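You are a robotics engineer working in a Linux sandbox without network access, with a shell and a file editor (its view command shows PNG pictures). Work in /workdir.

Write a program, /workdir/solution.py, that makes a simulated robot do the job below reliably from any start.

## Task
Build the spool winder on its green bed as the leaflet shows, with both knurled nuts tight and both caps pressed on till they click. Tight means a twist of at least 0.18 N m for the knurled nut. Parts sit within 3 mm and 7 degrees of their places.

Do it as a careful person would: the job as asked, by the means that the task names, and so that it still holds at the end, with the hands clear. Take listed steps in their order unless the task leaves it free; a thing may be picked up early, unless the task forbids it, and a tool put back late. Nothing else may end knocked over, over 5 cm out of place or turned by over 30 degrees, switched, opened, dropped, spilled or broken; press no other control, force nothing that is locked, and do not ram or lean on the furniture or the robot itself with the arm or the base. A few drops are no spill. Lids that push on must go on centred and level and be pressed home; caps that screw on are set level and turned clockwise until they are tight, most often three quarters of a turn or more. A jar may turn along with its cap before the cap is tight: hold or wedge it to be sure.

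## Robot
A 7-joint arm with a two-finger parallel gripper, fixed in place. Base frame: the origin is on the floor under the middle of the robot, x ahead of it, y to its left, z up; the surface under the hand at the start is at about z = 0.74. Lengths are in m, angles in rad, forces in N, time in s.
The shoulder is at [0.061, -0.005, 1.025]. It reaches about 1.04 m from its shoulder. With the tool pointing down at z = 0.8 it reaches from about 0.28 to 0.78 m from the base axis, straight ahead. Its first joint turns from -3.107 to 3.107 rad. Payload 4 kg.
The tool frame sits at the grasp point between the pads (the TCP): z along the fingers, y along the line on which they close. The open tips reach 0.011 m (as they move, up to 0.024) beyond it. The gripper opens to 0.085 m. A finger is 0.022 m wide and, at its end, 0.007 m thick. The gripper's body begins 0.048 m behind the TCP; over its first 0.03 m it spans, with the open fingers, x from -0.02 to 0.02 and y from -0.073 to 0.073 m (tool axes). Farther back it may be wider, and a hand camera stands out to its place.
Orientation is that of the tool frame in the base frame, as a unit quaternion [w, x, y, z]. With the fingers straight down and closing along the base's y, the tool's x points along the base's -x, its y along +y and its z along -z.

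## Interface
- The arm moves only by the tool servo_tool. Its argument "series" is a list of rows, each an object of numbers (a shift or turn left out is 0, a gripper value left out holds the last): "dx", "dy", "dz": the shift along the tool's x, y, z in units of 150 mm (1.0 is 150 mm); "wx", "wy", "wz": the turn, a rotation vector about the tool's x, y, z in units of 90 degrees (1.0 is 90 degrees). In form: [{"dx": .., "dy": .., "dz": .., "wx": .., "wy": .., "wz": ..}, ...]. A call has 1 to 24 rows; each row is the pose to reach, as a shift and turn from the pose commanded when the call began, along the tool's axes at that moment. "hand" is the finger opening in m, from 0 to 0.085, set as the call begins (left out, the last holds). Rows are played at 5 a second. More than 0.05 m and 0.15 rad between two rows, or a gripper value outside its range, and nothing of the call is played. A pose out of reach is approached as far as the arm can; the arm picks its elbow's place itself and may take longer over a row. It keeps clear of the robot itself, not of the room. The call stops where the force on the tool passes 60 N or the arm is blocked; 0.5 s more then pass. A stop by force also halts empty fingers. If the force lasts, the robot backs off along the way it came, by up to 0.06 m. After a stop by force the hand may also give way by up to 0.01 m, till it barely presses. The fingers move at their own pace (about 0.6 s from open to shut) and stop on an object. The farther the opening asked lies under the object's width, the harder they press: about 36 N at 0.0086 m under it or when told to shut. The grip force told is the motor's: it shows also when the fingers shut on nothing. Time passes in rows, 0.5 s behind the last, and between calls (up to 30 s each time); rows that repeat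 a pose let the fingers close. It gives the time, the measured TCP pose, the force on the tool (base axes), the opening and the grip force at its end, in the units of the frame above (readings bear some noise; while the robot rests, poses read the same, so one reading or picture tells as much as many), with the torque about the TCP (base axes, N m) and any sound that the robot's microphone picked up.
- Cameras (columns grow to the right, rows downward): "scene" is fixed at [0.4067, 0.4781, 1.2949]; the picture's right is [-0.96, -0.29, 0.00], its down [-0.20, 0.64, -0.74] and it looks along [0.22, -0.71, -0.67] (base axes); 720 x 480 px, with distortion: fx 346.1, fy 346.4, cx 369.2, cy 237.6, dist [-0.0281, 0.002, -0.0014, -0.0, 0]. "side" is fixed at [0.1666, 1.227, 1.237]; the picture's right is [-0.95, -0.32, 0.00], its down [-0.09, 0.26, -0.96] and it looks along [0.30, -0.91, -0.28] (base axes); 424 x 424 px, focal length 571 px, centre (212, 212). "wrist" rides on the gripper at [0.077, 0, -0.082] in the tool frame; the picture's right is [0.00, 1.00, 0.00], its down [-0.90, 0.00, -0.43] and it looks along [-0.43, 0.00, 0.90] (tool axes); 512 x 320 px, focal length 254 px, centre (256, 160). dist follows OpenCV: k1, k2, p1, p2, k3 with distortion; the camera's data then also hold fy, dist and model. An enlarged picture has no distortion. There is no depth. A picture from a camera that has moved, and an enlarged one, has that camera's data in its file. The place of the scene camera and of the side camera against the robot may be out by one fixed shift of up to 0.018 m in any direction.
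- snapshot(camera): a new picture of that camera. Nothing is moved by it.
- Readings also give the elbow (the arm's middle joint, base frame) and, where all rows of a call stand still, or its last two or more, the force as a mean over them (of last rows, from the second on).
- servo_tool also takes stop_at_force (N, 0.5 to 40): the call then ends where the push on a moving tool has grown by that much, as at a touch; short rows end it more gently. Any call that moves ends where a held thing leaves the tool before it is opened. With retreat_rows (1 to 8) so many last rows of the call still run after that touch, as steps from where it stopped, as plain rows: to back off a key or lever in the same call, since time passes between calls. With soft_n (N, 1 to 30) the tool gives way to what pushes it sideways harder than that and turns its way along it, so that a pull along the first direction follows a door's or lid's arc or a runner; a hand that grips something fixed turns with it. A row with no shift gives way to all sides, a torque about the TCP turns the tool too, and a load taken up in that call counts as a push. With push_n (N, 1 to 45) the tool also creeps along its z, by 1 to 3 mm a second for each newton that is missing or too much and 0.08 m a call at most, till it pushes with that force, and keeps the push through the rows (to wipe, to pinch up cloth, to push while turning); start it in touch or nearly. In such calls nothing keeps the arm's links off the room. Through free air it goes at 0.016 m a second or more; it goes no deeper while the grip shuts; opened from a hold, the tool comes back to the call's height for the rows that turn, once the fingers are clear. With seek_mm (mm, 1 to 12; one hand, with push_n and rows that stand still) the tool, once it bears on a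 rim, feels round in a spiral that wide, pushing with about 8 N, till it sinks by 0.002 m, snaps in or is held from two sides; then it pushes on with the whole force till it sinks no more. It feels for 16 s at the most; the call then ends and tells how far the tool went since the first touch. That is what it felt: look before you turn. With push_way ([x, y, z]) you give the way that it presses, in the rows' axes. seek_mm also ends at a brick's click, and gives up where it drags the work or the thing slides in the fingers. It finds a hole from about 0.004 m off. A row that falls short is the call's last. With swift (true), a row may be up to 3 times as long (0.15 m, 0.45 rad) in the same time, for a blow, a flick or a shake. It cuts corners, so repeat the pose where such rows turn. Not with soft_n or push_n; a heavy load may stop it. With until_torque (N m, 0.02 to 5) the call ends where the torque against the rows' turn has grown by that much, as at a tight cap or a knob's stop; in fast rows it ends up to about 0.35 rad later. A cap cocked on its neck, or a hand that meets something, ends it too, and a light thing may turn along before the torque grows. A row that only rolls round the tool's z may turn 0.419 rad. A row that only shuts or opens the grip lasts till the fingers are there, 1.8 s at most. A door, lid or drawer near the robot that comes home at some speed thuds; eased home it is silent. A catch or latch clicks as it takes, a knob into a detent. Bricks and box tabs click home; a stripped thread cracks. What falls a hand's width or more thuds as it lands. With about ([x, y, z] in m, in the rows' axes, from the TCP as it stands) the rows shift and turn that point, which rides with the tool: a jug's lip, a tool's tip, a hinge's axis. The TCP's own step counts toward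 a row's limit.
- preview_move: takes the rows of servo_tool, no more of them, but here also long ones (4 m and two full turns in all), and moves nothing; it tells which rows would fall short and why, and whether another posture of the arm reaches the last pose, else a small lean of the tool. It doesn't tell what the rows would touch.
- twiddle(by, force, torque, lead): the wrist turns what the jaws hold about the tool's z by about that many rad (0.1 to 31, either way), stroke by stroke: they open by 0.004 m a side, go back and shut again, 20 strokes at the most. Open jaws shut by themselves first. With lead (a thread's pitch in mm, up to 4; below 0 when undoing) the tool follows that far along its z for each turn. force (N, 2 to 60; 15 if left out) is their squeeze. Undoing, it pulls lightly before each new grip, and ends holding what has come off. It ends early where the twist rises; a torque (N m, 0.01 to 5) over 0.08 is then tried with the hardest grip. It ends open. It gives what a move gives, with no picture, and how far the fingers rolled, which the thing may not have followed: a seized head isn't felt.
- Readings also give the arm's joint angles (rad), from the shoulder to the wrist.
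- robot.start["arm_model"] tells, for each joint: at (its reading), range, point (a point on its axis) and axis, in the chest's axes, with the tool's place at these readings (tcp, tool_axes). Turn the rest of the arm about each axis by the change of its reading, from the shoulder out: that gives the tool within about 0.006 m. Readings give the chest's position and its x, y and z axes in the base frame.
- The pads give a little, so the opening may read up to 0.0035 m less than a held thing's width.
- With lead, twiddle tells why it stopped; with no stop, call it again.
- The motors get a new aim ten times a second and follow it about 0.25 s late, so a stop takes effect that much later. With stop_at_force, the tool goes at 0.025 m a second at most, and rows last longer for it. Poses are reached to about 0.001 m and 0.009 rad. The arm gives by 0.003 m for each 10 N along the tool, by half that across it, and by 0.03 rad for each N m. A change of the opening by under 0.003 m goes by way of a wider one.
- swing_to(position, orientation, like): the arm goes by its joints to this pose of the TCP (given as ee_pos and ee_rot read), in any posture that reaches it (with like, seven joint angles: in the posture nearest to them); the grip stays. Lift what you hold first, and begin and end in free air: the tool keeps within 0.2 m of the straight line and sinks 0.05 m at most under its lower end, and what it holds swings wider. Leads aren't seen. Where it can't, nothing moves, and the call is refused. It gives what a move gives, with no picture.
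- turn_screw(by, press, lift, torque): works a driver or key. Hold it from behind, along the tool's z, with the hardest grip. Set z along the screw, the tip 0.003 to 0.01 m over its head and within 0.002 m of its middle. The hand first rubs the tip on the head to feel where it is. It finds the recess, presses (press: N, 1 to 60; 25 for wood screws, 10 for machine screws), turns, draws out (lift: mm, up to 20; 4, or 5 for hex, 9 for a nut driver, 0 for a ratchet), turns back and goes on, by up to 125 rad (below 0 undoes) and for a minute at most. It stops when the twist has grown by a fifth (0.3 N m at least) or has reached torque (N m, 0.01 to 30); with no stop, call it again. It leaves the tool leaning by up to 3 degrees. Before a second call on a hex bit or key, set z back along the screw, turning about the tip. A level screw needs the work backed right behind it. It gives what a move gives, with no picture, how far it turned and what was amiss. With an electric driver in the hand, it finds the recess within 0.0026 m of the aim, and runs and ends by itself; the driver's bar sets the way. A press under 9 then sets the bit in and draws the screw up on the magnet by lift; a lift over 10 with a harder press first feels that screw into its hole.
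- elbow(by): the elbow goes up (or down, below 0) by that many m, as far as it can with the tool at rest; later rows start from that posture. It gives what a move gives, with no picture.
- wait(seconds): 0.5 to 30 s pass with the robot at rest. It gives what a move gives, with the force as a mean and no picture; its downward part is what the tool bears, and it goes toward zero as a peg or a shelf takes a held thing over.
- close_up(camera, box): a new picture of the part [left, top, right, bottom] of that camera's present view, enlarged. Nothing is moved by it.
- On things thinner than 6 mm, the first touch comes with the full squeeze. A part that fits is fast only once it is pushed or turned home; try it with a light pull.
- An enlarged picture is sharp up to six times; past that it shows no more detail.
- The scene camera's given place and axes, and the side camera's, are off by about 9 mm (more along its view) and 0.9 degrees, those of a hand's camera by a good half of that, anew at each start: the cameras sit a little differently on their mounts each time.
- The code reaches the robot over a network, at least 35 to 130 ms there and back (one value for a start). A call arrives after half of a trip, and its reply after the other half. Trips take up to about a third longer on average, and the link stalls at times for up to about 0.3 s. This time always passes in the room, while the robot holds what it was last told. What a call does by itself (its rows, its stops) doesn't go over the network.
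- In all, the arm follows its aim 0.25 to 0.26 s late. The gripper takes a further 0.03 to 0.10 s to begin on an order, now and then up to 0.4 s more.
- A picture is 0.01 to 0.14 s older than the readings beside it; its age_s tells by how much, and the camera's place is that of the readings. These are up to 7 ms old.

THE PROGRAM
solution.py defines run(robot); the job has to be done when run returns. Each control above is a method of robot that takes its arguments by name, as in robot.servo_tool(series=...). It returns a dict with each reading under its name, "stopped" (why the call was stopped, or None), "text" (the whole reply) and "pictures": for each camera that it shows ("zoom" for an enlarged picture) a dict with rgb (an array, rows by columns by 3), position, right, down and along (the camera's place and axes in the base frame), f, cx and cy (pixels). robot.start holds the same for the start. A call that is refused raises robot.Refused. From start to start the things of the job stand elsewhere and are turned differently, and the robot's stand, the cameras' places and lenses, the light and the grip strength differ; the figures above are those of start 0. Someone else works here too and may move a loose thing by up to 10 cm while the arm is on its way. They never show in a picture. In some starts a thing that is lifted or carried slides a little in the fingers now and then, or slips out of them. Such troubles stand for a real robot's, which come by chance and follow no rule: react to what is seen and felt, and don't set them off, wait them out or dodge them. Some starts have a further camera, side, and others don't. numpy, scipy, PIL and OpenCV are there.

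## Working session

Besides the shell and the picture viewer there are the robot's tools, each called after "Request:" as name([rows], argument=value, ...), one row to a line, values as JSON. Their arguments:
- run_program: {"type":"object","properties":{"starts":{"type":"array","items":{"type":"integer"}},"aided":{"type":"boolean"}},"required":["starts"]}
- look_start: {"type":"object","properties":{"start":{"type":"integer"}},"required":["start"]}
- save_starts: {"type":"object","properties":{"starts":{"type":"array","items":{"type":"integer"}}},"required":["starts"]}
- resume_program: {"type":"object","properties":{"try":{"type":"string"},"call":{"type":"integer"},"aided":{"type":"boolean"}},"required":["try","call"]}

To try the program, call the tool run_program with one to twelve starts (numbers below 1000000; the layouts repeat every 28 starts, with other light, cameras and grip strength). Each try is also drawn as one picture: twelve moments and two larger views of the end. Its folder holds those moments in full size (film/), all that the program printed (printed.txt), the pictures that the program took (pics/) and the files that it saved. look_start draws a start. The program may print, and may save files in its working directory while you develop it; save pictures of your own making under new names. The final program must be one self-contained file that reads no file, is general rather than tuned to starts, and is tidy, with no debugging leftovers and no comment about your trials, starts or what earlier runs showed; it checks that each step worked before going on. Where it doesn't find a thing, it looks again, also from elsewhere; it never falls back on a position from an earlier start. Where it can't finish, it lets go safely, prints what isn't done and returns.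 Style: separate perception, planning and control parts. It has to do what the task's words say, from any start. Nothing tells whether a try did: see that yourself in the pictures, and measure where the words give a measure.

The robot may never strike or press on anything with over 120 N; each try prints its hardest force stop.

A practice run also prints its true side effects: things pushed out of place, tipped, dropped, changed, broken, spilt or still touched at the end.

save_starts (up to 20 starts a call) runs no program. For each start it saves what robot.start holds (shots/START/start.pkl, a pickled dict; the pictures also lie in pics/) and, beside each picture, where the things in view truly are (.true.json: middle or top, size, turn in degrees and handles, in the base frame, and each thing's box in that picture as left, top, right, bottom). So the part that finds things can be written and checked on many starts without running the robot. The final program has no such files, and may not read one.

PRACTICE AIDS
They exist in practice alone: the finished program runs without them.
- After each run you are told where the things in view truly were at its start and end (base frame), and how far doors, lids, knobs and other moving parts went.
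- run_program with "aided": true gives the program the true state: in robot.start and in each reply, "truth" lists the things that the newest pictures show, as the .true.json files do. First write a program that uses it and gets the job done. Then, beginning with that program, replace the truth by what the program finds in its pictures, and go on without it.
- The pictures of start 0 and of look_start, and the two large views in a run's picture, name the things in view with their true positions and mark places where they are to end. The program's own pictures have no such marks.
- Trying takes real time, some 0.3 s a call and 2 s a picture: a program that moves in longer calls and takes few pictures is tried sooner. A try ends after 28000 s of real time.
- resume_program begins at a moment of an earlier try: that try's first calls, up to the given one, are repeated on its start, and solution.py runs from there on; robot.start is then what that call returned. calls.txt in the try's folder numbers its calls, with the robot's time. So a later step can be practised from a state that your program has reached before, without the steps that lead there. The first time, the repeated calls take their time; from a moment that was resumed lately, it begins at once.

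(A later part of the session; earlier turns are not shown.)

```bash
cd /workdir; cat src/33_fallen.py src/34_finding.py
```

```text
# ---------------------------------------------------------------------------
# Perception: parts that have fallen and may lie anyhow
# ---------------------------------------------------------------------------

class Silhouette:
    """A coarse map of a picture's votes: above 0 where it shows a part's paint, below where the part would show."""

    SPAN = 36                    # cells across the part

    def __init__(self, view, votes, shape, spot):
        self.view, self.scale = view, view.pixel_size(spot) * self.SPAN / shape.size
        self.votes = cv2.resize(votes, None, fx=self.scale, fy=self.scale, interpolation=cv2.INTER_AREA)

    def stencil(self, bodies):
        mask = np.zeros(self.votes.shape, np.uint8)
        for corners in bodies:
            fill_hull(mask, (self.view.project(corners) + 0.5) * self.scale - 0.5)
        return mask

    def score(self, bodies):
        return float((self.stencil(bodies) * self.votes).sum())

    def sight_line(self, bodies, middle):
        """The direction in which `middle` lies if the bodies are shifted to gather the most votes."""
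        mask, reach = self.stencil(bodies), self.SPAN // 3
        left, top, width, height = cv2.boundingRect(mask)
        pixel = self.view.project(middle)
        if width:
            window = np.pad(self.votes, reach)[top:top + height + 2 * reach, left:left + width + 2 * reach]
            scores = cv2.matchTemplate(window, np.float32(mask[top:top + height, left:left + width]), cv2.TM_CCORR)
            pixel = pixel + (np.array(cv2.minMaxLoc(scores)[3]) - reach) / self.scale
        return unit(self.view.on_plane(pixel, middle[2]) - self.view.camera.p)


def meeting_point(eyes, directions):
    across = [np.eye(3) - np.outer(direction, direction) for direction in directions]
    return np.linalg.lstsq(np.concatenate(across), np.concatenate([a @ eye for a, eye in zip(across, eyes)]))[0]


def attitudes(kind):
    """Rotations that spread evenly over all the ways in which a part can lie."""
    heights = np.linspace(1, 0 if kind.reversible else -1, 80 if kind.reversible else 160)
    spins = np.radians(np.arange(0, 360, 18)) if kind.symmetry == 1 else [0.0]
    return [about_z(2.4 * k) @ turn([0, np.arccos(height), 0]) @ about_z(spin)
            for k, height in enumerate(heights) for spin in spins]


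class Study:
    """Works out how a part lies near a spot, from several views of it: first by its paint, then by its edges."""

    def __init__(self, kind, views, scene, line):
        self.kind, self.shape, self.views = kind, kind.shape, views
        votes = [scene.votes(view, kind) for view in views]
        crowding = sum(view.sample(view.project(line)[None], ndimage.gaussian_filter(
            np.maximum(vote, 0), self.shape.size / 5 / view.pixel_size(line[8])))[0] for view, vote in zip(views, votes))
        self.spot = line[crowding.argmax()]
        self.maps = [Silhouette(view, vote, self.shape, self.spot) for view, vote in zip(views, votes)]
        self.hide, self.solid = scene.hider(), scene.filler()
        corners = np.concatenate([solid.corners for solid in kind.painted])
        self.centre = (corners.min(0) + corners.max(0)) / 2
        self.arms = np.array([np.linalg.norm(np.cross(axis, corners - self.centre), axis=1).max() for axis in np.eye(3)])

    def bodies(self, pose):
        return [pose(solid.corners) for solid in self.kind.painted]

    def moved(self, pose, step):
        """The pose after a step in the part's own axes; its turn is given by the travel of the outermost points."""
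        return pose @ Pose(step[:3]).leaned(step[3:] / self.arms, self.centre + step[:3])

    def aligned(self, axes):
        """The pose with those axes that best covers the part's paint."""
        pose = Pose(self.spot - axes @ self.centre, axes)
        lines = [silhouette.sight_line(self.bodies(pose), self.spot) for silhouette in self.maps]
        return pose.shifted(meeting_point([view.camera.p for view in self.views], lines) - self.spot)

    def votes(self, pose):
        sunk = max(0.0, TABLE - pose(self.shape.hull)[:, 2].min() - 0.05 * self.shape.size) / self.shape.size
        return sum(silhouette.score(self.bodies(pose)) for silhouette in self.maps) - 2000 * sunk

    def area(self, pose):
        return max(1, sum(silhouette.stencil(self.bodies(pose)).sum() for silhouette in self.maps))

    def climbed(self, pose):
        """Shift and turn a pose in ever smaller steps while it gathers more votes."""
        best = self.votes(pose)
        for size in self.shape.size * np.array([0.08, 0.08, 0.04, 0.04, 0.02, 0.02]):
            for step in np.diag(np.minimum(size, np.r_[1, 1, 1, 0.3 * self.arms])):
                for tried in (self.moved(pose, step), self.moved(pose, -step)):
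                    value = self.votes(tried)
                    if value > best:
                        best, pose = value, tried
                        break
        return pose

    def refined(self, pose, reaches):
        x, _ = fit_edges(self.shape, self.views, lambda x, view: view.camera.inverse() @ self.moved(pose, x),
                         np.zeros(6), [0.003] * 6, reaches, self.hide)
        return self.moved(pose, x)

    def matches(self, pose):
        """For each point of the part's outline in each view, how well (0 to 1) it lies on an edge."""
        matches = [np.zeros(1)]
        for view in self.views:
            _, pixels, normals = view.outline(self.shape, view.camera.inverse() @ pose, self.hide)
            if len(pixels):
                offset, strength = view.edges(pixels, normals, 2.5)
                matches.append(np.minimum(strength / (2 * View.EDGE_FLOOR), 1) * np.exp(-0.5 * (offset / 1.3) ** 2))
        return np.concatenate(matches)

    def unlike(self, poses, count):
        """The first few of those poses that differ in attitude."""
        axes, chosen = slice(0, 3) if self.kind.symmetry == 1 else 2, []
        for pose in poses:
            if all(np.abs(pose.R[:, axes] - other.R[:, axes]).max() > 0.3 for other in chosen):
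                chosen.append(pose)
        return chosen[:count]

    def solve(self):
        """The part as it most likely lies; its score, from 0 to 1, tells how well the views bear it out."""
        guesses = sorted(map(self.aligned, attitudes(self.kind)), key=self.votes, reverse=True)[:14]
        peaks = self.unlike(sorted(map(self.climbed, guesses), key=self.votes, reverse=True), 4)
        points, area = len(self.matches(peaks[0])) + 50, self.area(peaks[0])
        flips = [about_z(np.pi), turn([np.pi, 0, 0])][self.kind.symmetry != 1:]
        others = [about_z(peaks[0].yaw)] + [pose.R @ flip for pose in peaks[:2] for flip in flips]

        def judged(pose):
            buried = self.solid(pose(self.shape.hull)).mean()
            return (self.matches(pose) - 0.3).sum() / points + 0.5 * self.votes(pose) / area - buried, pose

        fits = [judged(self.refined(pose, (10, 6, 4))) for pose in peaks + list(map(self.aligned, others))]
        chance = np.random.default_rng(0)
        for rivals, tries, spread in ((5, 5, 3), (3, 7, 3), (2, 8, 3), (1, 12, 2), (1, 8, 1)):
            for pose in self.unlike([pose for _, pose in sorted(fits, key=lambda fit: -fit[0])], rivals):
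                steps = chance.normal(0, spread * MM, (tries, 6)) * [0.4, 0.4, 0.4, 1, 1, 1]
                fits += [judged(self.refined(self.moved(pose, step), (7, 4, 2.5))) for step in steps]
        pose = max(fits, key=lambda fit: fit[0])[1]
        self.dbg = (self.matches(pose).mean(), self.votes(pose) / self.area(pose), self.solid(pose(self.shape.hull)).mean(), [(round(np.degrees(p.lean)), round(max(v for v, q in fits if q is p), 2)) for p in self.unlike([pose for _, pose in sorted(fits, key=lambda fit: -fit[0])], 3)])  # DEV
        score = self.matches(pose).mean() * np.clip(0.5 + self.votes(pose) / self.area(pose), 0, 1)
        return Part(self.kind, settled(self.kind, pose), score)


def settled(kind, pose):
    """A fitted pose, made exact where the part plainly stands upright or on the table."""
    middle = pose(kind.shape.middle)
    if kind.reversible and pose.R[:, 2] @ [-0.3, 0, 1] < 0:
        pose = pose.leaned(np.pi * pose.R[:, 0], middle)
    if pose.lean < 0.07:
        pose = Pose(pose.p, about_z(pose.yaw))
    height = pose(kind.shape.hull)[:, 2].min() - TABLE
    return pose.shifted(-height * UP) if height < 2.5 * MM else pose


# ---------------------------------------------------------------------------
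# Perception: finding things by their paint
# ---------------------------------------------------------------------------

@dataclass(eq=False)
class Part:
    kind: Kind
    pose: Pose
    score: float = 0.0

    @property
    def hull(self):
        return self.pose(self.kind.shape.hull)

    @property
    def middle(self):
        return self.pose(self.kind.shape.middle)

    @property
    def upright(self):
        return self.pose.lean < 0.01

    @property
    def painted(self):
        return [self.pose(solid.corners) for solid in self.kind.painted]

    def paint_share(self, view):
        """How much of the part's place in a picture shows its paint."""
        body = view.cover(self.painted) & view.clear
        return view.shows(self.kind.paints)[body].sum() / max(1, body.sum())

    def shows_in(self, view, edge_share):
        """Whether a picture bears the part out, by its paint and by the share of its outline that lies on edges."""
        paint = self.paint_share(view)
        return paint > 0.2 and 2 * edge_share + paint > 1.55


def commonest_colour(view):
    colours = view.colour[view.clear]
    counts, *edges = np.histogram2d(colours[:, 0], colours[:, 1], 60, [(-0.3, 0.3)] * 2)
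    peak = np.unravel_index(ndimage.gaussian_filter(counts, 1).argmax(), counts.shape)
    hue = [edge[k] + 0.005 for edge, k in zip(edges, peak)]
    return np.median(colours[np.linalg.norm(colours[:, :2] - hue, axis=1) < 0.025], 0)


def blobs(mask, least):
    """The pixels (column, row) of each connected patch that has at least so many."""
    count, labels, stats, _ = cv2.connectedComponentsWithStats(mask.astype(np.uint8))
    return [np.argwhere(labels == k)[:, ::-1] for k in range(1, count) if stats[k, cv2.CC_STAT_AREA] >= least]


def find_green(view):
    """The middle of the largest green patch, and the bed's pose if that patch is all of it."""
    patches = blobs(ndimage.binary_opening(view.shows(["green"]), iterations=2), 1000)
    if not patches:
        return None, None
    points = view.on_plane(max(patches, key=len), TABLE + BED_TOP * MM)[:, :2]
    (x, y), sides, degrees = cv2.minAreaRect(points.astype(np.float32))
    middle, yaw = np.array([x, y, TABLE]), np.radians(degrees + 90 * (sides[1] > sides[0]))
    if np.abs(np.sort(sides)[::-1] - np.ptp(PLATE.outline, axis=0)).max() > 0.015:
        return middle, None
    poses = [Pose(middle, about_z(angle)) @ Pose(-BED_MIDDLE) for angle in (yaw, yaw + np.pi)]
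    return middle, max(poses, key=lambda pose: slide_to_edges(BED_PINS, view, pose, 0.008)[1])


def match_paint(view, kind, pose, reach, visible):
    """Shift a part by up to `reach` to where it best covers its paint; the score is their overlap."""
    middle = Part(kind, pose).middle
    scale = view.pixel_size(middle)
    bodies = Part(kind, pose).painted
    body = view.cover(bodies)
    if not view.inside(view.project(np.concatenate(bodies)), -0.004 / scale).all() or body.sum() < 20:
        return Part(kind, pose)
    band, span = int(0.005 / scale) + 1, int(reach / scale) + 1
    left, top, width, height = cv2.boundingRect(body.astype(np.uint8))

    def window(mask, border):
        padded = np.pad(mask, border)
        return padded[top:top + height + 2 * border, left:left + width + 2 * border].astype(np.float32)

    def overlap(mask, stencil):
        return cv2.matchTemplate(window(mask, band + span), stencil, cv2.TM_CCORR)

    body = window(body, band)
    rim = (widened(body, band) & ~widened(body, 1)).astype(np.float32)
    painted = view.shows(kind.paints) & visible
    score = overlap(painted, body) / (np.maximum(overlap(visible, body), 0.85 * body.sum()) + overlap(painted, rim))
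    ground = overlap(view.shows(["table"]) & visible, rim) / (overlap(visible, rim) + 1)
    score *= np.clip(ground / 0.4, 0, 1)
    row, column = np.unravel_index(score.argmax(), score.shape)
    seen = view.on_plane(view.project(middle) + [column - span, row - span], middle[2])
    return Part(kind, pose.shifted(seen - middle), float(score.max()))


def sight_parts(view, kinds, visible):
    """Where the visible pixels suggest upright parts of those kinds, the likeliest first."""
    sightings = []
    for kind in kinds:
        foot, shape = TABLE + kind.rest * MM, kind.shape
        height = foot + kind.painted[0 if kind.symmetry == 1 else -1].top / 2
        for patch in blobs(view.shows(kind.paints[:1]) & visible, 20):
            points = view.on_plane(patch, height)
            centre, spread = points.mean(0), np.ptp(points[:, :2], axis=0).max()
            if not 0.7 * shape.radius < spread < 2.5 * shape.radius + shape.height:
                continue
            yaws = [0.0]
            if kind.symmetry == 1:
                axis = np.linalg.eigh(np.cov(points[:, :2].T))[1][:, 1]
                yaws = np.arctan2(axis[1], axis[0]) + np.add.outer([0, np.pi], [-0.1, 0, 0.1]).ravel()
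            guesses = [Pose([*centre[:2], foot], about_z(yaw)) @ Pose([*-kind.painted[0].at, 0]) for yaw in yaws]
            sightings.append(max((match_paint(view, kind, guess, spread / 3, visible) for guess in guesses),
                                 key=lambda part: part.score))
    return sorted(sightings, key=lambda part: -part.score)


def identify(view, spot, visible):
    """The part that an enlarged picture shows at that spot, judged by paint and edges, or None."""
    parts = []
    for part in sight_parts(view, KINDS, visible):
        if part.score > 0.4 and np.linalg.norm(level(part.middle - spot)) < 0.02:
            kind = part.kind
            ends = (0, np.pi) if kind.symmetry == 1 else (0,)
            pose, share = max((fit_standing(kind, view, part.pose.turned(end, part.middle), 0.004,
                                            0.15 if kind.symmetry == 1 else np.pi) for end in ends),
                              key=lambda fit: fit[1])
            parts.append(Part(kind, pose, part.score * share))
            dev_note(kind.name, '%.2f %.2f' % (part.score, share))  # DEV
    return max((part for part in parts if part.score > 0.35), key=lambda part: part.score, default=None)


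# ---------------------------------------------------------------------------
# Perception: the scene
# ---------------------------------------------------------------------------

class Surroundings:
    """How high all that is no part of the kit stands. What no picture has shown to be free counts as solid."""

    CELL = np.array([0.005, 0.005, 0.01])
    LEVELS = 50
    LEAFLET_SLOPE, LEAFLET_HALF_WIDTH = 1.38, 0.28

    def __init__(self, middle):
        self.corner = middle - [0.3, 0.6, 0]
        self.height = np.full((150, 240), self.LEVELS)
        self.spots = self.corner + np.stack([*np.indices(self.height.shape), 0 * self.height], 2) * self.CELL
        self.behind_bed = np.abs(self.spots[0, :, 1] - middle[1]) < self.LEAFLET_HALF_WIDTH
        self.field = None

    def carve(self, view):
        """Free the space along every ray that ends on the bare table."""
        bare = np.zeros(view.size, bool)
        for patch in blobs(ndimage.binary_opening(view.shows(["table"])), 600):
            bare[tuple(patch.T)] = True
        for step in range(self.LEVELS):
            cells = np.argwhere(self.height > step)
            pixels = view.project(self.spots[tuple(cells.T)] + step * self.CELL * UP)
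            inside = view.inside(pixels)
            self.height[tuple(cells[inside][bare[tuple(np.round(pixels[inside]).astype(int).T)]].T)] = step
        self.field = None

    def exempt(self, bodies):
        """Free the ground under things whose shapes are known."""
        mask = np.zeros(self.height.shape, np.uint8)
        for corners in bodies:
            cells = np.round((corners - self.corner) / self.CELL)[:, 1::-1].astype(np.int32)
            cv2.fillConvexPoly(mask, cv2.convexHull(cells), 1)
        self.height[widened(mask, 1.5)] = 0
        self.field = None

    def is_bare(self, points):
        return not ndimage.map_coordinates(self.height, ((points - self.corner) / self.CELL).T[:2], order=0,
                                           cval=self.LEVELS).any()

    def relief(self):
        """The heights without specks. Nothing tall stands between the robot and bare table; the leaflet leans back."""
        height = ndimage.grey_opening(self.height, 2)
        bare, rows = height == 0, np.arange(len(height))[:, None]
        height = np.where(rows < bare.argmax(0), np.minimum(height, self.LEVELS // 3), height)
        run = rows - (rows * bare).max(0)
        ramp = np.ceil(run * self.LEAFLET_SLOPE * self.CELL[0] / self.CELL[2]).astype(int) + 1
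        return np.where((run > 0) & self.behind_bed, np.minimum(height, ramp), height)

    def distance(self, points):
        if self.field is None:
            height = self.relief()[..., None]
            free = (np.arange(self.LEVELS) > height) | (height == 0)
            self.field = ndimage.distance_transform_edt(free, self.CELL).astype(np.float32)
        return ndimage.map_coordinates(self.field, ((points - self.corner) / self.CELL).T, order=1, mode="nearest")


class Scene:
    """What is known of the table: the bed, the parts on it and off it, and the surroundings."""

    def __init__(self, bed):
        self.bed, self.middle = bed, bed(BED_MIDDLE)
        self.loose, self.built, self.stands = [], [], {}
        self.surroundings = Surroundings(self.middle)
        self.surroundings.exempt(BED.bodies(bed))

    def things(self, *without):
        """The shape and pose of each known thing but those parts."""
        parts = [(part.kind.shape, part.pose) for part in self.loose + self.built if part not in without]
        return [(BED, self.bed), *self.stands.items(), *parts]

    def lacks(self, kind):
        return sum(part.kind is kind for part in self.loose + self.built) < sum(seat.kind is kind for seat in LEAFLET)

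    def add(self, part):
        self.loose.insert(0, part)
        self.surroundings.exempt(part.kind.shape.bodies(part.pose))
        if part.upright and part.kind.stand and part.kind.stand not in self.stands:
            self.stands[part.kind.stand] = pose = part.pose.shifted(-part.kind.rest * MM * UP)
            self.surroundings.exempt(part.kind.stand.bodies(pose))

    def unexplained(self, view):
        """The pixels that neither the fingers nor known things take up."""
        bodies = [body for shape, pose in self.things() if shape not in self.stands for body in shape.bodies(pose)]
        return view.clear & ~view.cover(bodies, 2)

    def forget_missing(self, view):
        """Drop the loose parts in whose place the picture shows bare table."""
        bare = view.shows(["table"])
        for part in list(self.loose):
            if view.inside(view.project(part.hull)).all() and bare[view.cover(part.painted)].mean() > 0.75:
                self.loose.remove(part)

    def votes(self, view, kind):
        """For each pixel, how much it speaks for (1) or against (-1) an unknown part of that kind being there."""
        known = [(part.kind.paints, part.painted) for part in self.loose + self.built]
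        known += [(("tan", "brown"), stand.bodies(pose)) for stand, pose in self.stands.items()]
        known += [(("white",), BED_PINS.bodies(self.bed))]
        alike = view.cover([body for paints, bodies in known if set(paints) & set(kind.paints) for body in bodies], 3)
        screened = view.cover([body for _, bodies in known for body in bodies])
        return np.select([alike | ~view.clear, view.shows(kind.paints), screened], [0, 1, -0.3], -1).astype(np.float32)

    def stray_patches(self, view, kind):
        """The middles (pixels) of patches of a kind's paint that no known thing accounts for and that fit its size."""
        middles = []
        for patch in blobs(ndimage.binary_closing(ndimage.binary_opening(self.votes(view, kind) > 0, np.ones((2, 2)))), 12):
            spot = view.on_plane(patch.mean(0), TABLE + 0.02)
            areas = [view.cover(Part(kind, Pose(spot, turn([lean, 0, 0]))).painted).sum() for lean in (0, np.pi / 2)]
            if (0.2 * min(areas) < len(patch) < 3 * max(areas) and view.inside(patch, 0).mean() > 0.98
                    and self.surroundings.distance(spot[None] + 0.1 * UP)[0] > 0):
                middles.append(patch.mean(0))
        return middles

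    def hider(self, *without):
        """A test for which points the known things hide from an eye."""
        def hide(points, eye):
            rays = points[:, None] + unit(eye - points)[:, None] * np.arange(2, 110, 2.5)[:, None] * MM
            low, high = rays.min((0, 1)), rays.max((0, 1))
            hidden = np.zeros(len(points), bool)
            for shape, pose in self.things(*without):
                if np.linalg.norm(level(np.clip(pose.p, low, high) - pose.p)) < shape.radius:
                    hidden |= shape.contains(pose.inverse()(rays)).any(1)
            return hidden

        return hide

    def filler(self):
        """A test for which points lie well inside the table or a known thing."""
        def solid(points):
            inside = [shape.contains(pose.inverse()(points), 1.5 * MM) & shape.contains(pose.inverse()(points + 1.5 * MM * UP))
                      for shape, pose in self.things()]
            return np.any(inside, 0) | (points[:, 2] < TABLE - 2 * MM)

        return solid
```

```bash
cd /workdir; cat src/30_view.py src/32_fitting.py
```

```text
# ---------------------------------------------------------------------------
# Perception: pictures and fitting shapes to their edges
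# ---------------------------------------------------------------------------

class View:
    """One picture of the hand camera.

    `mount` corrects the camera's given place and `tint` is the table's colour in this light.
    """

    EDGE_FLOOR = 4.0

    def __init__(self, picture, mount, tool=None, opening=None, tint=None):
        axes = np.stack([picture["right"], picture["down"], picture["along"]], 1)
        self.given = Pose(picture["position"], Rotation.from_matrix(axes).as_matrix())
        self.camera = self.given @ mount
        self.tool, self.opening, self.tint = tool, opening, tint
        self.f = picture["f"]
        self.centre = np.array([picture["cx"], picture["cy"]]) - 0.5
        self.rgb = np.asarray(picture["rgb"])
        self.size = np.array(self.rgb.shape[1::-1])
        self.smooth = cv2.GaussianBlur(self.rgb.astype(np.float32), (0, 0), 0.9)

    def pixels(self, local):
        return local[..., :2] / np.maximum(local[..., 2:], 1e-3) * self.f + self.centre

    def project(self, points):
        return self.pixels(self.camera.inverse()(points))

    def on_plane(self, pixels, z):
        flat = (np.asarray(pixels, float) - self.centre) / self.f
        rays = np.concatenate([flat, np.ones_like(flat[..., :1])], -1) @ self.camera.R.T
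        return self.camera.p + rays * (z - self.camera.p[2]) / np.minimum(rays[..., 2:], -1e-3)

    def inside(self, pixels, border=2):
        return ((pixels > border) & (pixels < self.size - 1 - border)).all(-1)

    def sample(self, pixels, image=None):
        pixels = pixels.astype(np.float32)
        return cv2.remap(self.smooth if image is None else image, pixels[..., 0], pixels[..., 1],
                         cv2.INTER_LINEAR, borderMode=cv2.BORDER_REPLICATE)

    def pixel_size(self, point):
        return self.camera.inverse()(point)[2] / self.f

    @cached_property
    def colour(self):
        logs = np.log(self.smooth + 10)
        return np.stack([logs[..., 0] - logs[..., 1], logs[..., 2] - logs[..., 1], logs.mean(2)], 2)

    @cached_property
    def paint(self):
        """The likeliest paint of each pixel; glare counts as white."""
        paint = np.argmin([np.log1p((((self.colour - self.tint - mean) / spread) ** 2).sum(2) / 8) * 5.5
                           + np.log(spread).sum() for mean, spread in np.float32(list(PAINTS.values()))], 0)
        pale = np.isin(paint, [list(PAINTS).index(name) for name in ("table", "green")])
        glare = (self.smooth.min(2) > 235) | pale & (self.smooth.max(2) > 252)
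        return np.where(glare, list(PAINTS).index("white"), paint)

    def shows(self, paints):
        return np.isin(self.paint, [list(PAINTS).index(name) for name in paints]) & self.clear

    def cover(self, bodies, grow=0):
        """The pixels behind those convex bodies, each given by its corners, and within `grow` of them."""
        mask = np.zeros(self.size[::-1], np.uint8)
        for corners in bodies:
            fill_hull(mask, self.project(corners))
        return widened(mask, grow)

    @cached_property
    def clear(self):
        """The pixels that the fingers leave free."""
        return ~self.cover([self.tool(box_surface(*box, 1.0)) for box in finger_boxes(self.opening)], self.f / 50)

    def behind_fingers(self, points):
        """Which points the pads or the fingers' links hide."""
        if self.tool is None:
            return np.zeros(len(points), bool)
        to_tool = self.tool.inverse()
        start, eye = to_tool(points), to_tool(self.camera.p)
        hidden = np.zeros(len(points), bool)
        for low, high in finger_boxes(self.opening):
            with np.errstate(divide="ignore", invalid="ignore"):
                a, b = (low - 0.6 * MM - start) / (eye - start), (high + 0.6 * MM - start) / (eye - start)
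            hidden |= np.maximum(np.minimum(a, b).max(1), 0) < np.minimum(np.maximum(a, b).min(1), 1)
        return hidden

    def outline(self, shape, placed, hide=None):
        """The visible edge points of a shape placed in the camera's frame, their pixels and normals."""
        points, tangents = shape.contour(placed.inverse().p)
        pixels = self.pixels(placed(points))
        run = self.pixels(placed(points + 0.1 * MM * tangents)) - pixels
        world = (self.camera @ placed)(points)
        keep = self.inside(pixels) & ~self.behind_fingers(world)
        if hide is not None:
            keep &= ~hide(world, self.camera.p)
        return points[keep], pixels[keep], unit(run[keep])[:, ::-1] * [1, -1]

    def edges(self, pixels, normals, reach):
        """Offset along each normal of the best edge within `reach` pixels, and its strength."""
        steps = np.arange(-np.ceil(reach) - 1.5, np.ceil(reach) + 1.6, 0.5)
        profile = self.sample(pixels[:, None] + steps[None, :, None] * normals[:, None])
        slope = np.linalg.norm(profile[:, 3:] - profile[:, :-3], axis=2) / 1.5
        places = (steps[3:] + steps[:-3]) / 2
        before, here, after = slope[:, :-2], slope[:, 1:-1], slope[:, 2:]
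        peak = (here >= before) & (here > after)
        merit = np.where(peak, np.sqrt(here) * np.exp(-0.5 * (places[1:-1] / reach) ** 2), 0)
        best, rows = merit.argmax(1), np.arange(len(pixels))
        a, b, c = before[rows, best], here[rows, best], after[rows, best]
        offset = places[1:-1][best] + 0.25 * (a - c) / np.minimum(a - 2 * b + c, -1e-6)
        found = peak[rows, best]
        return np.where(found, offset, 0), np.where(found, b, 0)

    def best_shift(self, pixels, normals, reach):
        """The shift of an outline, up to `reach` pixels, that lies best on edges, and its merit."""
        stride = max(1.0, reach / 16)
        if getattr(self, "_stride", None) != stride:
            soft = cv2.GaussianBlur(self.smooth, (0, 0), 0.6 * stride)
            gx, gy = (cv2.Sobel(soft, cv2.CV_32F, *order) * (stride / 8) for order in ((1, 0), (0, 1)))
            self._stride = stride
            self._tensor = np.stack([(gx * gx).sum(2), (gx * gy).sum(2), (gy * gy).sum(2)], 2)
        skip = max(1, len(pixels) // 160)
        pixels, normals = pixels[::skip], normals[::skip]
        steps = np.arange(-reach, reach + 0.1, stride)
        shifts = np.stack(np.meshgrid(steps, steps), -1).reshape(-1, 2)
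        spots = pixels[:, None] + shifts[None]
        tensor = self.sample(spots, self._tensor)
        mix = np.stack([normals[:, 0] ** 2, 2 * normals[:, 0] * normals[:, 1], normals[:, 1] ** 2], 1)
        across = np.maximum(np.einsum("nsk,nk->ns", tensor, mix), 0)
        aligned = across / (tensor[..., 0] + tensor[..., 2] + 1e-3)
        merit = (np.sqrt(across) / (np.sqrt(across) + 12) * aligned * self.inside(spots)).mean(0)
        return shifts[merit.argmax()], float(merit.max())


def fill_hull(mask, pixels):
    hull = cv2.convexHull(np.clip(pixels, -1e4, 1e4).astype(np.float32))
    cv2.fillConvexPoly(mask, np.round(hull * 16).astype(np.int32), 1, cv2.LINE_8, 4)


def widened(mask, pixels):
    return cv2.distanceTransform((mask == 0).astype(np.uint8), cv2.DIST_L2, 3) <= pixels


def fit_edges(shape, views, place, start, spread, reaches, hide=None):
    """Refine the parameters of place(x, view), the shape's pose in a view's camera frame.

    `spread` is how far each parameter may be off. Returns the parameters and the share
    of the outline that lies on an edge.
    """
    x, spread, share = np.array(start, float), np.array(spread, float), 0.0
    for reach in reaches:
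        rows, gaps, strengths = [], [], []
        for view in views:
            points, pixels, normals = view.outline(shape, place(x, view), hide)
            if len(points) < 8:
                continue
            offset, strength = view.edges(pixels, normals, reach)
            moved = [view.pixels(place(x + step, view)(points)) - pixels for step in np.diag(spread) * 1e-3]
            rows.append(np.stack([(m * normals).sum(1) * 1e3 for m in moved], 1))
            gaps.append(offset)
            strengths.append(strength)
        if not rows:
            return x, 0.0
        jacobian, gap, strength = np.concatenate(rows), np.concatenate(gaps), np.concatenate(strengths)
        trust = np.clip(strength / (3 * View.EDGE_FLOOR), 0, 1) ** 2
        step, weight = np.zeros(len(x)), trust
        for scale in (reach, reach / 2, max(0.8, reach / 4)):
            weight = trust / (1 + ((gap - jacobian @ step) / scale) ** 2) ** 2 / 4
            step = np.linalg.solve((jacobian.T * weight) @ jacobian + np.eye(len(x)),
                                   (jacobian.T * weight) @ gap - (x - start) / spread)
        x = x + step * spread
        share = float(np.mean((np.abs(gap - jacobian @ step) < 2.0) & (strength > View.EDGE_FLOOR)))
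    return x, share


def resting(pose):
    """A placement for fit_edges: the shift in x and y of a shape from that pose, and its turn about the vertical."""
    return lambda x, view: view.camera.inverse() @ pose.nudged([x[0], x[1], 0, 0, 0, x[2]])


def fit_resting(shape, view, pose, spread, reaches, hide=None):
    """Shift and turn a shape on its support till it lies on edges; its pose and the share of it that was seen."""
    x, share = fit_edges(shape, [view], resting(pose), np.zeros(3), [spread, spread, 0.1], reaches, hide)
    return pose.nudged([x[0], x[1], 0, 0, 0, x[2]]), share


def slide_to_edges(shape, view, pose, reach, hide=None):
    """Shift a shape sideways, by up to `reach`, to where its outline best lies on edges."""
    placed = view.camera.inverse() @ pose
    points, pixels, normals = view.outline(shape, placed, hide)
    if len(points) < 12:
        return pose, 0.0
    middle = pose(points).mean(0)
    shift, merit = view.best_shift(pixels, normals, reach * view.f / np.linalg.norm(middle - view.camera.p))
    return pose.shifted(view.on_plane(view.project(middle) + shift, middle[2]) - middle), merit


def fit_standing(kind, view, guess, reach, yaw_doubt=np.pi, hide=None):
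    """The pose of a part near `guess`, at the same height and lean, and the share of its outline that was seen."""
    period = 2 * np.pi / (kind.teeth or kind.symmetry or 1)
    stride = min(period / 6, 0.003 / kind.shape.radius)
    span = min(yaw_doubt, period / 2) if kind.symmetry else 0
    turns = np.arange(-np.floor(span / stride), np.floor(span / stride) + 0.5) * stride
    tries = [slide_to_edges(kind.shape, view, guess.turned(angle), reach, hide) for angle in turns]
    pose, share = max((fit_resting(kind.shape, view, pose, 0.003, (8, 5, 3, 2.5), hide)
                       for pose, _ in sorted(tries, key=lambda t: -t[1])[:2]), key=lambda fit: fit[1])
    if kind.detail and yaw_doubt > period / 4:
        pose = yaw_by_detail(kind, view, pose)
    return pose, share


def yaw_by_detail(kind, view, pose):
    """Turn an upright part to where its telling detail best lies on edges; a gear turns by whole teeth."""
    turns = np.arange(0, 2 * np.pi / kind.symmetry - 1e-6, 2 * np.pi / (kind.teeth or 72))
    merits = np.array([slide_to_edges(kind.detail, view, pose.turned(angle), 0.6 * MM)[1] for angle in turns])
    pose = pose.turned(turns[merits.argmax()]) if merits.max() > 1.05 * merits[0] else pose
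    return pose if kind.teeth else Pose(pose.p, fit_resting(kind.detail, view, pose, 0.001, (4, 3, 2))[0].R)


def fit_seated(kind, view, seat, hide=None):
    """The pose of a part that is on its pin but may stand higher than `seat`, and the share that was seen."""
    def fit(height, sag):
        def place(x, _):
            return view.camera.inverse() @ seat.nudged([*x[:3], 0, 0, x[3]]) @ Pose(R=turn([0, sag, 0]))

        slack = 0.0004 + 0.01 * sag
        return fit_edges(kind.shape, [view], place, [0, 0, height, 0], [slack, slack, 0.003, 0.05], (8, 5, 3, 2.5), hide)

    x, share = max((fit(height * MM, sag) for height in (0, 4, 9) for sag in {0.0, kind.sag}), key=lambda fit: fit[1])
    pose = seat.nudged([*x[:3], 0, 0, x[3]])
    return (yaw_by_detail(kind, view, pose) if kind.detail else pose), share


def fit_held(kind, view, held):
    """The pose of a part in the fingers (tool frame), which may have slid or swung from `held`."""
    pivot = np.array([0, 0, tip_reach(view.opening) - 0.006])
    to_camera = view.camera.inverse() @ view.tool

    def pose(x):
        swing = Pose(pivot + x[:3], turn([x[3], x[4], 0])) @ Pose(-pivot)
        return swing @ held @ Pose(R=about_z(x[5]))

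    spreads = [0.003, 0.0005, 0.003, 0.01, 0.1, 0.05]
    x, share = fit_edges(kind.shape, [view], lambda x, _: to_camera @ pose(x), np.zeros(6), spreads,
                         (12, 8, 5, 3, 2.5))
    return pose(x), share


def calibrate(views, bed):
    """The camera's true seat on the hand, and the bed's pose, from pictures of the bed."""
    def mount(x):
        return Pose(x[:3], turn(x[3:6]))

    def bed_pose(x):
        return bed.nudged(np.r_[x[6:9], 0, 0, x[9]])

    def place(x, view):
        return (view.given @ mount(x)).inverse() @ bed_pose(x)

    spread = np.array([0.004] * 3 + [0.008] * 3 + [0.01, 0.01, 0.0005, 0.03])
    sightings = []
    for view in views:
        points, pixels, normals = view.outline(BED, place(np.zeros(10), view))
        shift, _ = view.best_shift(pixels, normals, 0.06 * view.f)
        sightings.append((view, points.mean(0), view.pixels(place(np.zeros(10), view)(points.mean(0))) + shift))

    def misses(scaled):
        x = scaled * spread
        return np.r_[np.concatenate([(v.pixels(place(x, v)(point)) - seen) / 3 for v, point, seen in sightings]), scaled]

    x = least_squares(misses, np.zeros(10), loss="soft_l1").x * spread
    x, _ = fit_edges(BED, views, place, x, spread, (12, 8, 5))
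    x[8] = 0.0
    x, share = fit_edges(BED_MARKS, views, place, x, spread, (5, 4, 3, 2, 2))
    return mount(x), bed_pose(x), share
```

```bash
cd /workdir; ls runs/025_start5 | head -30; ls runs/025_start5 | wc -l; head -60 runs/025_start5/log.txt | cut -c1-220; cat dev/summ.sh
```

```text
calls.txt
ck_0078.pkl
ck_0166.pkl
ck_0243.pkl
ck_0335.pkl
ck_0419.pkl
ck_0447.pkl
ck_0503.pkl
ck_0880.pkl
ck_1017.pkl
ck_1097.pkl
film
film.png
log.txt
map.png
pics
printed.txt
solution.py
study0104.jpg
study0104.pkl
study0140.jpg
study0140.pkl
study0200.jpg
study0200.pkl
study0278.jpg
study0278.pkl
study0369.jpg
study0369.pkl
study0380.jpg
study0380.pkl
390
[39 #25] mount [-0.91  2.99 -4.57] rot [ 0.91 -0.39  0.07] bed [580.5  135.14 739.46] rot [  0.     0.   -89.97] 0.96 10
[46 #28] id crank cap 0.93 [ 0.79 -0.03] ['knurled nut 0.93 0.94', 'crank cap 0.81 0.40', 'thread guide 0.61 0.29'] -> knurled nut err[1 0 0] y0 t0
[46 #29] id crank cap 0.92 [ 0.75 -0.09] ['knurled nut 0.93 0.94', 'crank cap 0.81 0.40', 'thread guide 0.59 0.26'] -> knurled nut err[0 0 0] y0 t0
[46 #30] id large gear 0.85 [0.5  0.41] ['large gear 0.80 0.97'] -> large gear err[ 0 -1  0] y-0 t0
[46 #31] id spool cap 0.83 [ 0.69 -0.08] ['spool cap 0.96 1.00'] -> spool cap err[1 0 0] y0 t0
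[46 #32] id medium gear 0.81 [0.66 0.29] ['medium gear 0.84 0.99'] -> medium gear err[0 0 0] y-0 t0
[46 #33] id crank cap 0.78 [0.78 0.27] ['crank cap 0.95 0.99', 'knurled nut 0.72 0.49'] -> crank cap err[0 0 1] y0 t0
[46 #34] id spindle gear 0.73 [0.58 0.29] ['spindle gear 0.82 0.83'] -> spindle gear err[1 0 0] y-0 t0
[46 #35] id spacer 0.72 [0.42 0.04] ['spacer 0.96 0.88'] -> spacer err[1 0 0] y0 t0
[46 #36] id thread guide 0.66 [ 0.78 -0.02] [] -> None 
[46 #37] id thread guide 0.64 [ 0.74 -0.2 ] ['thread guide 0.73 0.81', 'bare spool 0.40 0.15'] -> thread guide err[1 0 0] y-0 t0
[46 #38] id bare spool 0.43 [ 0.5  -0.03] ['bare spool 0.50 0.98'] -> bare spool err[1 0 0] y0 t0
[46 #39] id gear bridge 0.35 [0.74 0.05] [] -> None 
[54 #42] id gear bridge 0.58 [0.74 0.01] [] -> None 
[59 #45] id cone disc 0.84 [ 0.38 -0.15] ['cone disc 0.93 0.95', 'crank handle 0.59 0.15'] -> cone disc err[1 0 0] y0 t0
[59 #46] id crank handle 0.79 [0.49 0.24] ['crank handle 0.88 0.98'] -> crank handle err[ 1 -1  0] y-0 t0
[59 #47] id spacer 0.68 [ 0.46 -0.17] ['spacer 0.95 0.81'] -> spacer err[1 0 0] y0 t0
[59 #48] id gear bridge 0.43 [0.23 0.19] [] -> None 
[65 #51] id gear bridge 0.74 [0.74 0.08] ['gear bridge 0.71 0.98'] -> gear bridge err[0 0 0] y0 t0
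[69 #54] id silk cone 0.81 [ 0.8  -0.21] ['silk cone 0.92 0.83'] -> silk cone err[ 1  0 -1] y0 t0
[69 #55] id gear bridge 0.63 [0.83 0.14] ['large gear 0.51 0.36'] -> None 
[80 #60] id gear bridge 0.68 [0.74 0.03] [] -> None 
[84 #63] id gear bridge 0.88 [0.74 0.08] ['gear bridge 0.89 0.95'] -> gear bridge err[0 1 0] y0 t0
[118 #78] FOUND 15 lacks []
[118 #78] ===== large gear
[125 #82]   measure large gear d [-0.21  0.13  0.  ] -0.0 s0.98 p0.88 err[ 0 -1  0] y-0 t0
[127 #83]  grasp heading 180 tilt 0 lean 0 [ 0.    0.   11.97]
[132 #86]   measure large gear d [-4.76  3.03  0.  ] -0.5 s0.17 p0.24 err[ 43 -12   0] y0 t0
[132 #86] TROUBLE it is no longer where it was
[132 #87]   truth [([0.452, 0.42, 0.767], 68.0, 0)] tool [0.5  0.4  0.78]
[159 #102]   elbow -0.08818013367088585 [ 0.7   0.9  -0.59  1.07  0.63  1.44  0.83]
[161 #103]    >> out of reach, approached as far as the arm can: row 1 [0.7, -0.3, 0.6] 0.0852
[161 #104] STUDY large gear score 0.82 [452. 420. 767.] lean 0 err[0 0 0] y0 t0
[177 #108]   measure large gear d [-0.26 -0.12  0.  ] 0.1 s0.97 p0.89 err[0 0 0] y0 t0
[179 #109]  grasp heading -150 tilt 0 lean 0 [ 0.    0.   11.97]
[184 #112]   measure large gear d [0.12 0.1  0.  ] -0.0 s0.90 p0.76 err[0 0 0] y0 t0
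[188 #116]   measure large gear d [ 0.6  -0.38  0.  ] -0.2 s0.91 p0.79 err[1 0 0] y0 t0
[188 #116]  gripped 0.0213 31.8 [-0.7 -0.2  0.7]
[193 #118] DROP large gear [0.51 0.3  0.83]
[194 #119]    >> heard: thud [-0.7, 0.0, 0.0] 0.0331
[197 #120] TROUBLE it is not in the fingers
[197 #121]   truth [([0.509, 0.292, 0.767], 72.0, 0)] tool [0.58 0.13 0.87]
[231 #138]   elbow -0.08096460791849376 [ 0.42  0.68 -0.5   1.48  0.59  1.07  1.5 ]
[232 #139]    >> out of reach, approached as far as the arm can: row 1 [-0.4, -0.5, 0.1] 0.085
[232 #140] STUDY large gear score 0.82 [510. 292. 767.] lean 0 err[1 0 0] y0 t0
[259 #144]   measure large gear d [-0.09 -0.44  0.  ] 0.1 s0.97 p0.88 err[ 0 -1  0] y0 t0
[261 #145]  grasp heading -150 tilt 0 lean 0 [ 0.    0.   11.97]
[266 #148]   measure large gear d [0.06 0.06 0.  ] 0.0 s0.93 p0.80 err[ 1 -1  0] y0 t0
[269 #151]   measure large gear d [ 0.37 -0.5   0.  ] -0.4 s0.91 p0.78 err[1 0 0] y-0 t0
[269 #151]  gripped 0.0217 31.9 [0.5 0.2 0. ]
[275 #154]   held large gear d [-0.4   0.02  0.09] [0.1  0.2  2.87] s0.93 err[1 0 0] y3 t0 0.0211
[282 #160]    >> stopped in row 8: touch [-0.6, 0.0, 0.2] 0.0211
[282 #160]  lowered [-0.36 -0.32 51.29] [-0.6  0.   0.2]
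[286 #161]  lowered [-0.58 -0.48 -0.3 ] [-3.  -2.3  3.5]
[293 #166]   seated large gear d [ 0.26 -0.04 -0.72] -0.4 s0.95 p0.90 err[ 1  0 -1] y-0 t0
[293 #166] cpu 35
[293 #166] ===== medium gear
[300 #169]   measure medium gear d [ 0.2  -0.43  0.  ] 0.0 s0.88 p0.86 err[ 1 -1  0] y-0 t0
[302 #170]  grasp heading -147 tilt 0 lean 0 [ 0.    0.   18.78]
[307 #173]   measure medium gear d [-0.08  0.3   0.  ] 0.0 s0.84 p0.88 err[0 0 0] y-0 t0
#!/bin/bash
# one line per step: what happened
for d in "$@"; do echo "## $d"; awk '
/=====/{if(l)print l; l=$2" "$4" "$5":"; n=0}
/DROP/{l=l" DROP"}
/TROUBLE/{t=$0; sub(/.*TROUBLE /,"",t); if(t~/not in the fingers/)t="lost"; if(t~/no longer/)t="gone"; if(t~/no room to grasp/)t="noroom"; if(t!=last||t=="lost")l=l" !"t; last=t}
/STUDY/{s=$0; sub(/.*score /,"",s); split(s,a," "); m=s; sub(/.*lean /,"",m); sub(/ y.* t/,"t",m); gsub(/ +/," ",m); if(n++<4) l=l" S("a[1]" "m")"}
/ park /{s=$0; sub(/.*lean /,"",s); if($0~/None/)s="None"; l=l" P"s; last=""}
/ drag /{l=l" DRAG"; last=""}
/  seated/{l=l" seat"}
/FAILED/{l=l" FAILED"}
END{print l}' $d/log.txt; done
```

```bash
cd /workdir; awk '/===== gear bridge/{p=1} p{print}' runs/025_start5/log.txt | head -30 | cut -c1-200; ls runs/025_start5 | grep -v study | sed -n 15,80p | tr '\n' ' '; cat dev/devtools.py | head -120
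```

```text
[992 #503] ===== gear bridge
[1021 #517] STUDY gear bridge score 0.29 [717.   4. 937.] lean 62 err[-23 -76 181] y50 t0
[1080 #531] STUDY gear bridge score 0.47 [801. 105. 904.] lean 75 err[ 61  25 148] y-1 t0
[1080 #531] TROUBLE there is no room to grasp it
[1080 #532]   truth [([0.74, 0.08, 0.756], -90.0, 0)] tool [0.72 0.19 0.94]
[1147 #551] STUDY gear bridge score 0.30 [712.   8. 949.] lean 72 err[-28 -72 193] y61 t0
[1210 #569] STUDY gear bridge score 0.49 [812.  91. 874.] lean 17 err[ 72  11 118] y-4 t0
[1238 #572]   measure gear bridge d [ 8.16 -5.77  0.  ] 2.2 s0.45 p0.60 err[ 80   5 118] y-1 t0
[1238 #572] TROUBLE it is no longer where it was
[1238 #573]   truth [([0.74, 0.08, 0.756], -90.0, 0)] tool [0.8  0.09 0.96]
[1273 #592] STUDY gear bridge score 0.56 [802.  76. 917.] lean 38 err[ 62  -4 161] y179 t0
[1304 #597]   measure gear bridge d [-1.83  5.29  0.  ] -0.7 s0.49 p0.67 err[ 60   1 161] y178 t0
[1308 #598]  grasp heading -91 tilt 12 lean 38 [ 0.   -0.   14.07]
[1313 #601]   measure gear bridge d [-3.78  4.27  0.  ] -0.4 s0.60 p0.68 err[ 56   5 161] y178 t0
[1318 #605] TROUBLE it is not in the fingers
[1318 #606]   truth [([0.74, 0.08, 0.756], -90.0, 0)] tool [0.79 0.09 0.93]
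[1352 #624] STUDY gear bridge score 0.38 [839.  83. 909.] lean 41 err[ 99   3 153] y3 t0
[1386 #627]   elbow 0.0904115090006706 [ 0.56  0.64  0.59  1.8  -0.47  0.85 -1.08]
[1387 #628]    >> out of reach, approached as far as the arm can: row 1 [-0.6, -0.3, 0.0] 0.0852
[1408 #639] STUDY gear bridge score 0.44 [807. 114. 903.] lean 53 err[ 67  34 147] y-5 t0
[1443 #646]   elbow 0.07788932952201189 [ 0.33  0.85  0.67  0.93 -0.5   1.5  -1.17]
[1445 #647]    >> out of reach, approached as far as the arm can: row 1 [-0.9, 0.2, 0.0] 0.0852
[1463 #657] STUDY gear bridge score 0.46 [829. 129. 804.] lean 58 err[89 49 48] y0 t0
[1502 #660]   elbow 0.09343689078746951 [ 0.57  0.64  0.6   1.8  -0.47  0.84 -1.28]
[1503 #661]    >> out of reach, approached as far as the arm can: row 1 [0.4, -0.8, -0.1] 0.0852
[1512 #665]   measure gear bridge d [-5.86 -2.1   0.  ] 0.7 s0.55 p0.74 err[84 47 48] y1 t0
[1515 #666]  grasp heading 84 tilt 25 lean 58 [ 0.    0.   14.07]
[1520 #669]   measure gear bridge d [-3.37  0.98  0.  ] 0.2 s0.58 p0.75 err[80 48 48] y1 t0
[1524 #672] TROUBLE it is not in the fingers
[1524 #673]   truth [([0.74, 0.08, 0.756], -90.0, 0)] tool [0.81 0.13 0.82]
map.png pics printed.txt solution.py v0005.jpg v0005.pkl v0027.jpg v0027.pkl v0028.jpg v0028.pkl v0029.jpg v0029.pkl v0030.jpg v0030.pkl v0031.jpg v0031.pkl v0032.jpg v0032.pkl v0033.jpg v0033.pkl v0034.jpg v0034.pkl v0035.jpg v0035.pkl v0036.jpg v0036.pkl v0037.jpg v0037.pkl v0038.jpg v0038.pkl v0039.jpg v0039.pkl v0041.jpg v0041.pkl v0042.jpg v0042.pkl v0044.jpg v0044.pkl v0045.jpg v0045.pkl v0046.jpg v0046.pkl v0047.jpg v0047.pkl v0048.jpg v0048.pkl v0050.jpg v0050.pkl v0051.jpg v0051.pkl v0053.jpg v0053.pkl v0054.jpg v0054.pkl v0055.jpg v0055.pkl v0057.jpg v0057.pkl v0059.jpg v0059.pkl v0060.jpg v0060.pkl v0062.jpg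 v0062.pkl v0063.jpg v0063.pkl import pickle, time
LOG=[]; VERBOSE=[False]; CLOCK=[0.0]; NCALL=[0]; TRUTH={}
np.set_printoptions(precision=2,suppress=True,linewidth=200)
def dev(*a):
    with open('log.txt','a') as f: print('[%d #%d]'%(CLOCK[0],NCALL[0]),*a,file=f)
def dev_reply(r):
    CLOCK[0]=r['clock']
    known=('clock','ee_pos','ee_rot','ft_force','moment','grip_width','grip_force','joint angles','elbow:','joints allow','chest ','hardest press','stops so far')
    if not VERBOSE[0] and 'went since' not in r['text']: known+=('mean force',)
    extra=[l for l in r['text'].split('\n') if not l.startswith(known)]
    if extra: dev('   >>',' | '.join(extra).replace('the force on the tool changed by as much as was asked; the commanded pose now lies on the row\'s line, as far along as the tool got','touch'),r['ft_force'],r['grip_width'])
def dev_view(tag,view,shape=None,pose=None,**kw):
    im=np.ascontiguousarray(view.rgb[...,::-1]).copy()
    if shape is not None:
        for p in view.outline(shape,view.camera.inverse()@pose)[1]: cv2.circle(im,(int(p[0]*16),int(p[1]*16)),10,(0,255,0),-1,cv2.LINE_AA,4)
    cv2.putText(im,'#%d %s'%(NCALL[0],tag),(4,16),0,0.55,(0,0,255),1,cv2.LINE_AA)
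    cv2.imwrite('v%04d.jpg'%NCALL[0],im,[cv2.IMWRITE_JPEG_QUALITY,85])
    pickle.dump(dict(tag=tag,n=NCALL[0],cam=(view.camera.p,view.camera.R),given=(view.given.p,view.given.R),tool=(view.tool.p,view.tool.R),opening=view.opening,pose=None if pose is None else (pose.p,pose.R),**kw),open('v%04d.pkl'%NCALL[0],'wb'))
def dev_pose(p): return '%s rot %s'%(p.p*1e3,np.degrees(rotvec(p.R)))
class Counting:
    def __init__(s,r): s.r=r; s.start=r.start; s.Refused=r.Refused
    def __getattr__(s,n):
        f=getattr(s.r,n)
        def call(**k):
            out=f(**k); NCALL[0]+=1
            for t in out.get('truth',[]) or []: TRUTH.setdefault(t['name'],[]).append(t)
            return out
        return call
def _names(): 
    g=globals(); out={}
    for k,v in g.items():
        if k[0].isupper() and (isinstance(v,type) and v.__module__==g['__name__'] or isinstance(v,(Kind,Shape))): out[id(v)]=k
    for i,s in enumerate(LEAFLET): out[id(s)]='LEAFLET[%d]'%i
    return out
def dev_save(job): dev_pickle('ck_%04d.pkl'%NCALL[0],(job,NCALL[0]))
def dev_pickle(path,obj):
    names=_names()
    class P(pickle.Pickler):
        def persistent_id(s,o):
            if isinstance(o,Counting): return 'ROBOT'
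            if type(o).__name__=='S': return 'None'
            return names.get(id(o))
    with open(path,'wb') as f: P(f).dump(obj)
def dev_unpickle(path,robot=None):
    class U(pickle.Unpickler):
        def persistent_load(s,k): return robot if k=='ROBOT' else eval(k,globals())
    return U(open(path,'rb')).load()
def dev_load(robot):
    if robot.start['clock']<1: return None
    job,NCALL[0]=dev_unpickle('/workdir/dev/resume.pkl',robot)
    job.arm.note(robot.start)
    return job
NOTES=[]
def dev_note(*a): NOTES.append(' '.join(a))
def dev_true(kind,p):
    ts=[t for t in TRUTH.get(kind.name,[])[-2 if kind in (NUT,SPACER) else -1:]]
    if not ts: return None
    return min(ts,key=lambda t:np.linalg.norm(np.array(t['centre'][:2])-p[:2]))
def dev_err(kind,pose):
    m=Part(kind,pose).middle; t=dev_true(kind,m)
    if t is None: return ''
    per=360/(kind.symmetry or 1)
    return 'err%s y%.0f t%.0f'%(np.round((m-t['centre'])*1e3).astype(int),wrap(np.degrees(pose.yaw)-t['yaw'],per) if kind.symmetry else 0,t['tilt'])
def dev_identified(view,hint,part):
    dev('id',hint.kind.name,'%.2f'%hint.score,hint.middle[:2],NOTES,'->',part and part.kind.name,dev_err(part.kind,part.pose) if part else ''); NOTES.clear()
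    dev_view('id '+(part.kind.name if part else 'none'),view,part and part.kind.shape,part and part.pose,f=view.f,tint=view.tint,spot=hint.middle)
def dev_measured(tag,view,part,pose,share,paint=0):
    dev(' ',tag,part.kind.name,'d',(pose.p-part.pose.p)*1e3,'%.1f'%np.degrees(wrap(pose.yaw-part.pose.yaw)),'s%.2f p%.2f'%(share,paint),dev_err(part.kind,pose))
    dev_view(tag,view,part.kind.shape,pose,f=view.f,tint=view.tint,kind=part.kind.name)
def dev_compare(scene):
    dev('FOUND',len(scene.loose),'lacks',[k.name for k in KINDS if scene.lacks(k)])
    h=scene.surroundings.relief(); im=cv2.applyColorMap((np.sqrt(h/50)*255).astype(np.uint8),cv2.COLORMAP_JET)
    im=cv2.resize(im,None,fx=3,fy=3,interpolation=cv2.INTER_NEAREST)
    for shape,pose in scene.things():
        for b in shape.bodies(pose): cv2.polylines(im,[cv2.convexHull((((b-scene.surroundings.corner)/0.005)[:,1::-1]*3+1).astype(np.int32))],True,(255,255,255))
    cv2.imwrite('map.png',im[::-1,::-1])
def dev_held(arm,view,seen,share,slide,change):
    h=arm.hold
    dev('  held',h.kind.name,'d',slide*1e3,np.degrees(rotvec(change.R)),'s%.2f'%share,dev_err(h.kind,arm.load),arm.opening)
    dev_view('held',view,h.kind.shape,arm.tool@seen,f=view.f,tint=view.tint,kind=h.kind.name,truth=dev_true(h.kind,arm.load.p))
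def dev_studied(arm,part,views,line,scene):
    dev('STUDY',part.kind.name,'score %.2f'%part.score,np.round(part.middle*1e3),'lean %.0f'%np.degrees(part.pose.lean),dev_err(part.kind,part.pose))
    ims=[]
    for v in views:
        im=np.ascontiguousarray(v.rgb[...,::-1]).copy()
        for p in v.outline(part.kind.shape,v.camera.inverse()@part.pose,scene.hider())[1]: cv2.circle(im,(int(p[0]*16),int(p[1]*16)),10,(0,255,0),-1,cv2.LINE_AA,4)
        ims.append(im)
    cv2.imwrite('study%04d.jpg'%NCALL[0],np.hstack(ims))
    dev_pickle('study%04d.pkl'%NCALL[0],dict(kind=part.kind,views=[dict(pic=dict(right=v.given.R[:,0],down=v.given.R[:,1],along=v.given.R[:,2],position=v.given.p,f=v.f,cx=v.centre[0]+.5,cy=v.centre[1]+.5,rgb=v.rgb),mount=arm.mount,tool=v.tool,opening=v.opening,tint=v.tint) for v in views],line=line,things=(scene.bed,scene.loose,scene.built,scene.stands),pose=part.pose,truth=dev_true(part.kind,part.middle)))
def dev_end(handler):
    if 'truth' not in handler.arm.robot.start: return
    r=handler.arm.robot.snapshot(camera='wrist'); bed=handler.scene.bed
    for t in r['truth']:
        if any(t['name']==k.name for k in KINDS): dev('END',t['name'],np.round(bed.inverse()(t['centre'])*1e3),'yaw %.0f'%wrap(t['yaw']-np.degrees(bed.yaw),360),'tilt',t['tilt'])
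import os, json
HOOK=json.load(open('/workdir/dev/hook.json')) if os.path.exists('/workdir/dev/hook.json') else {}
DROPPED=set(); _travel=Arm.travel
def _dropping(arm,space,goal):
    h=arm.hold
    if h is not None and h.kind.name in HOOK.get('drop',{}) and h.kind.name not in DROPPED:
        DROPPED.add(h.kind.name); rng=np.random.default_rng(int(arm.tool.p[0]*1e6)); path=space.route(arm.balls,arm.aim,goal)
        poses=[]; last=arm.aim
        for g in path:
            n=arm.reach.steps(last,g,0.02,0.09); poses+=arm.reach.between(last,g,np.arange(1,n+1)/n); last=g
        lo,hi=HOOK['drop'][h.kind.name]; k=max(1,min(len(poses)-1,int(rng.uniform(lo,hi)*len(poses))))
        arm.play(poses[:k]); dev('DROP',h.kind.name,arm.load.p); arm.play((poses[k:]+[last]*3)[:5],hand=min(0.085,arm.opening+0.012)); arm.play(poses[k+5:]+[last]*4,hand=0.0); arm.check_grip()
    return _travel(arm,space,goal)
if HOOK.get('drop'): Arm.travel=_dropping
def dev_truth(arm,kind):
    if 'truth' not in arm.robot.start: return
    r=arm.robot.snapshot(camera='scene'); dev('  truth',[(t['centre'],t['yaw'],t['tilt']) for t in r['truth'] if t['name']==kind.name],'tool',arm.tool.p)
```

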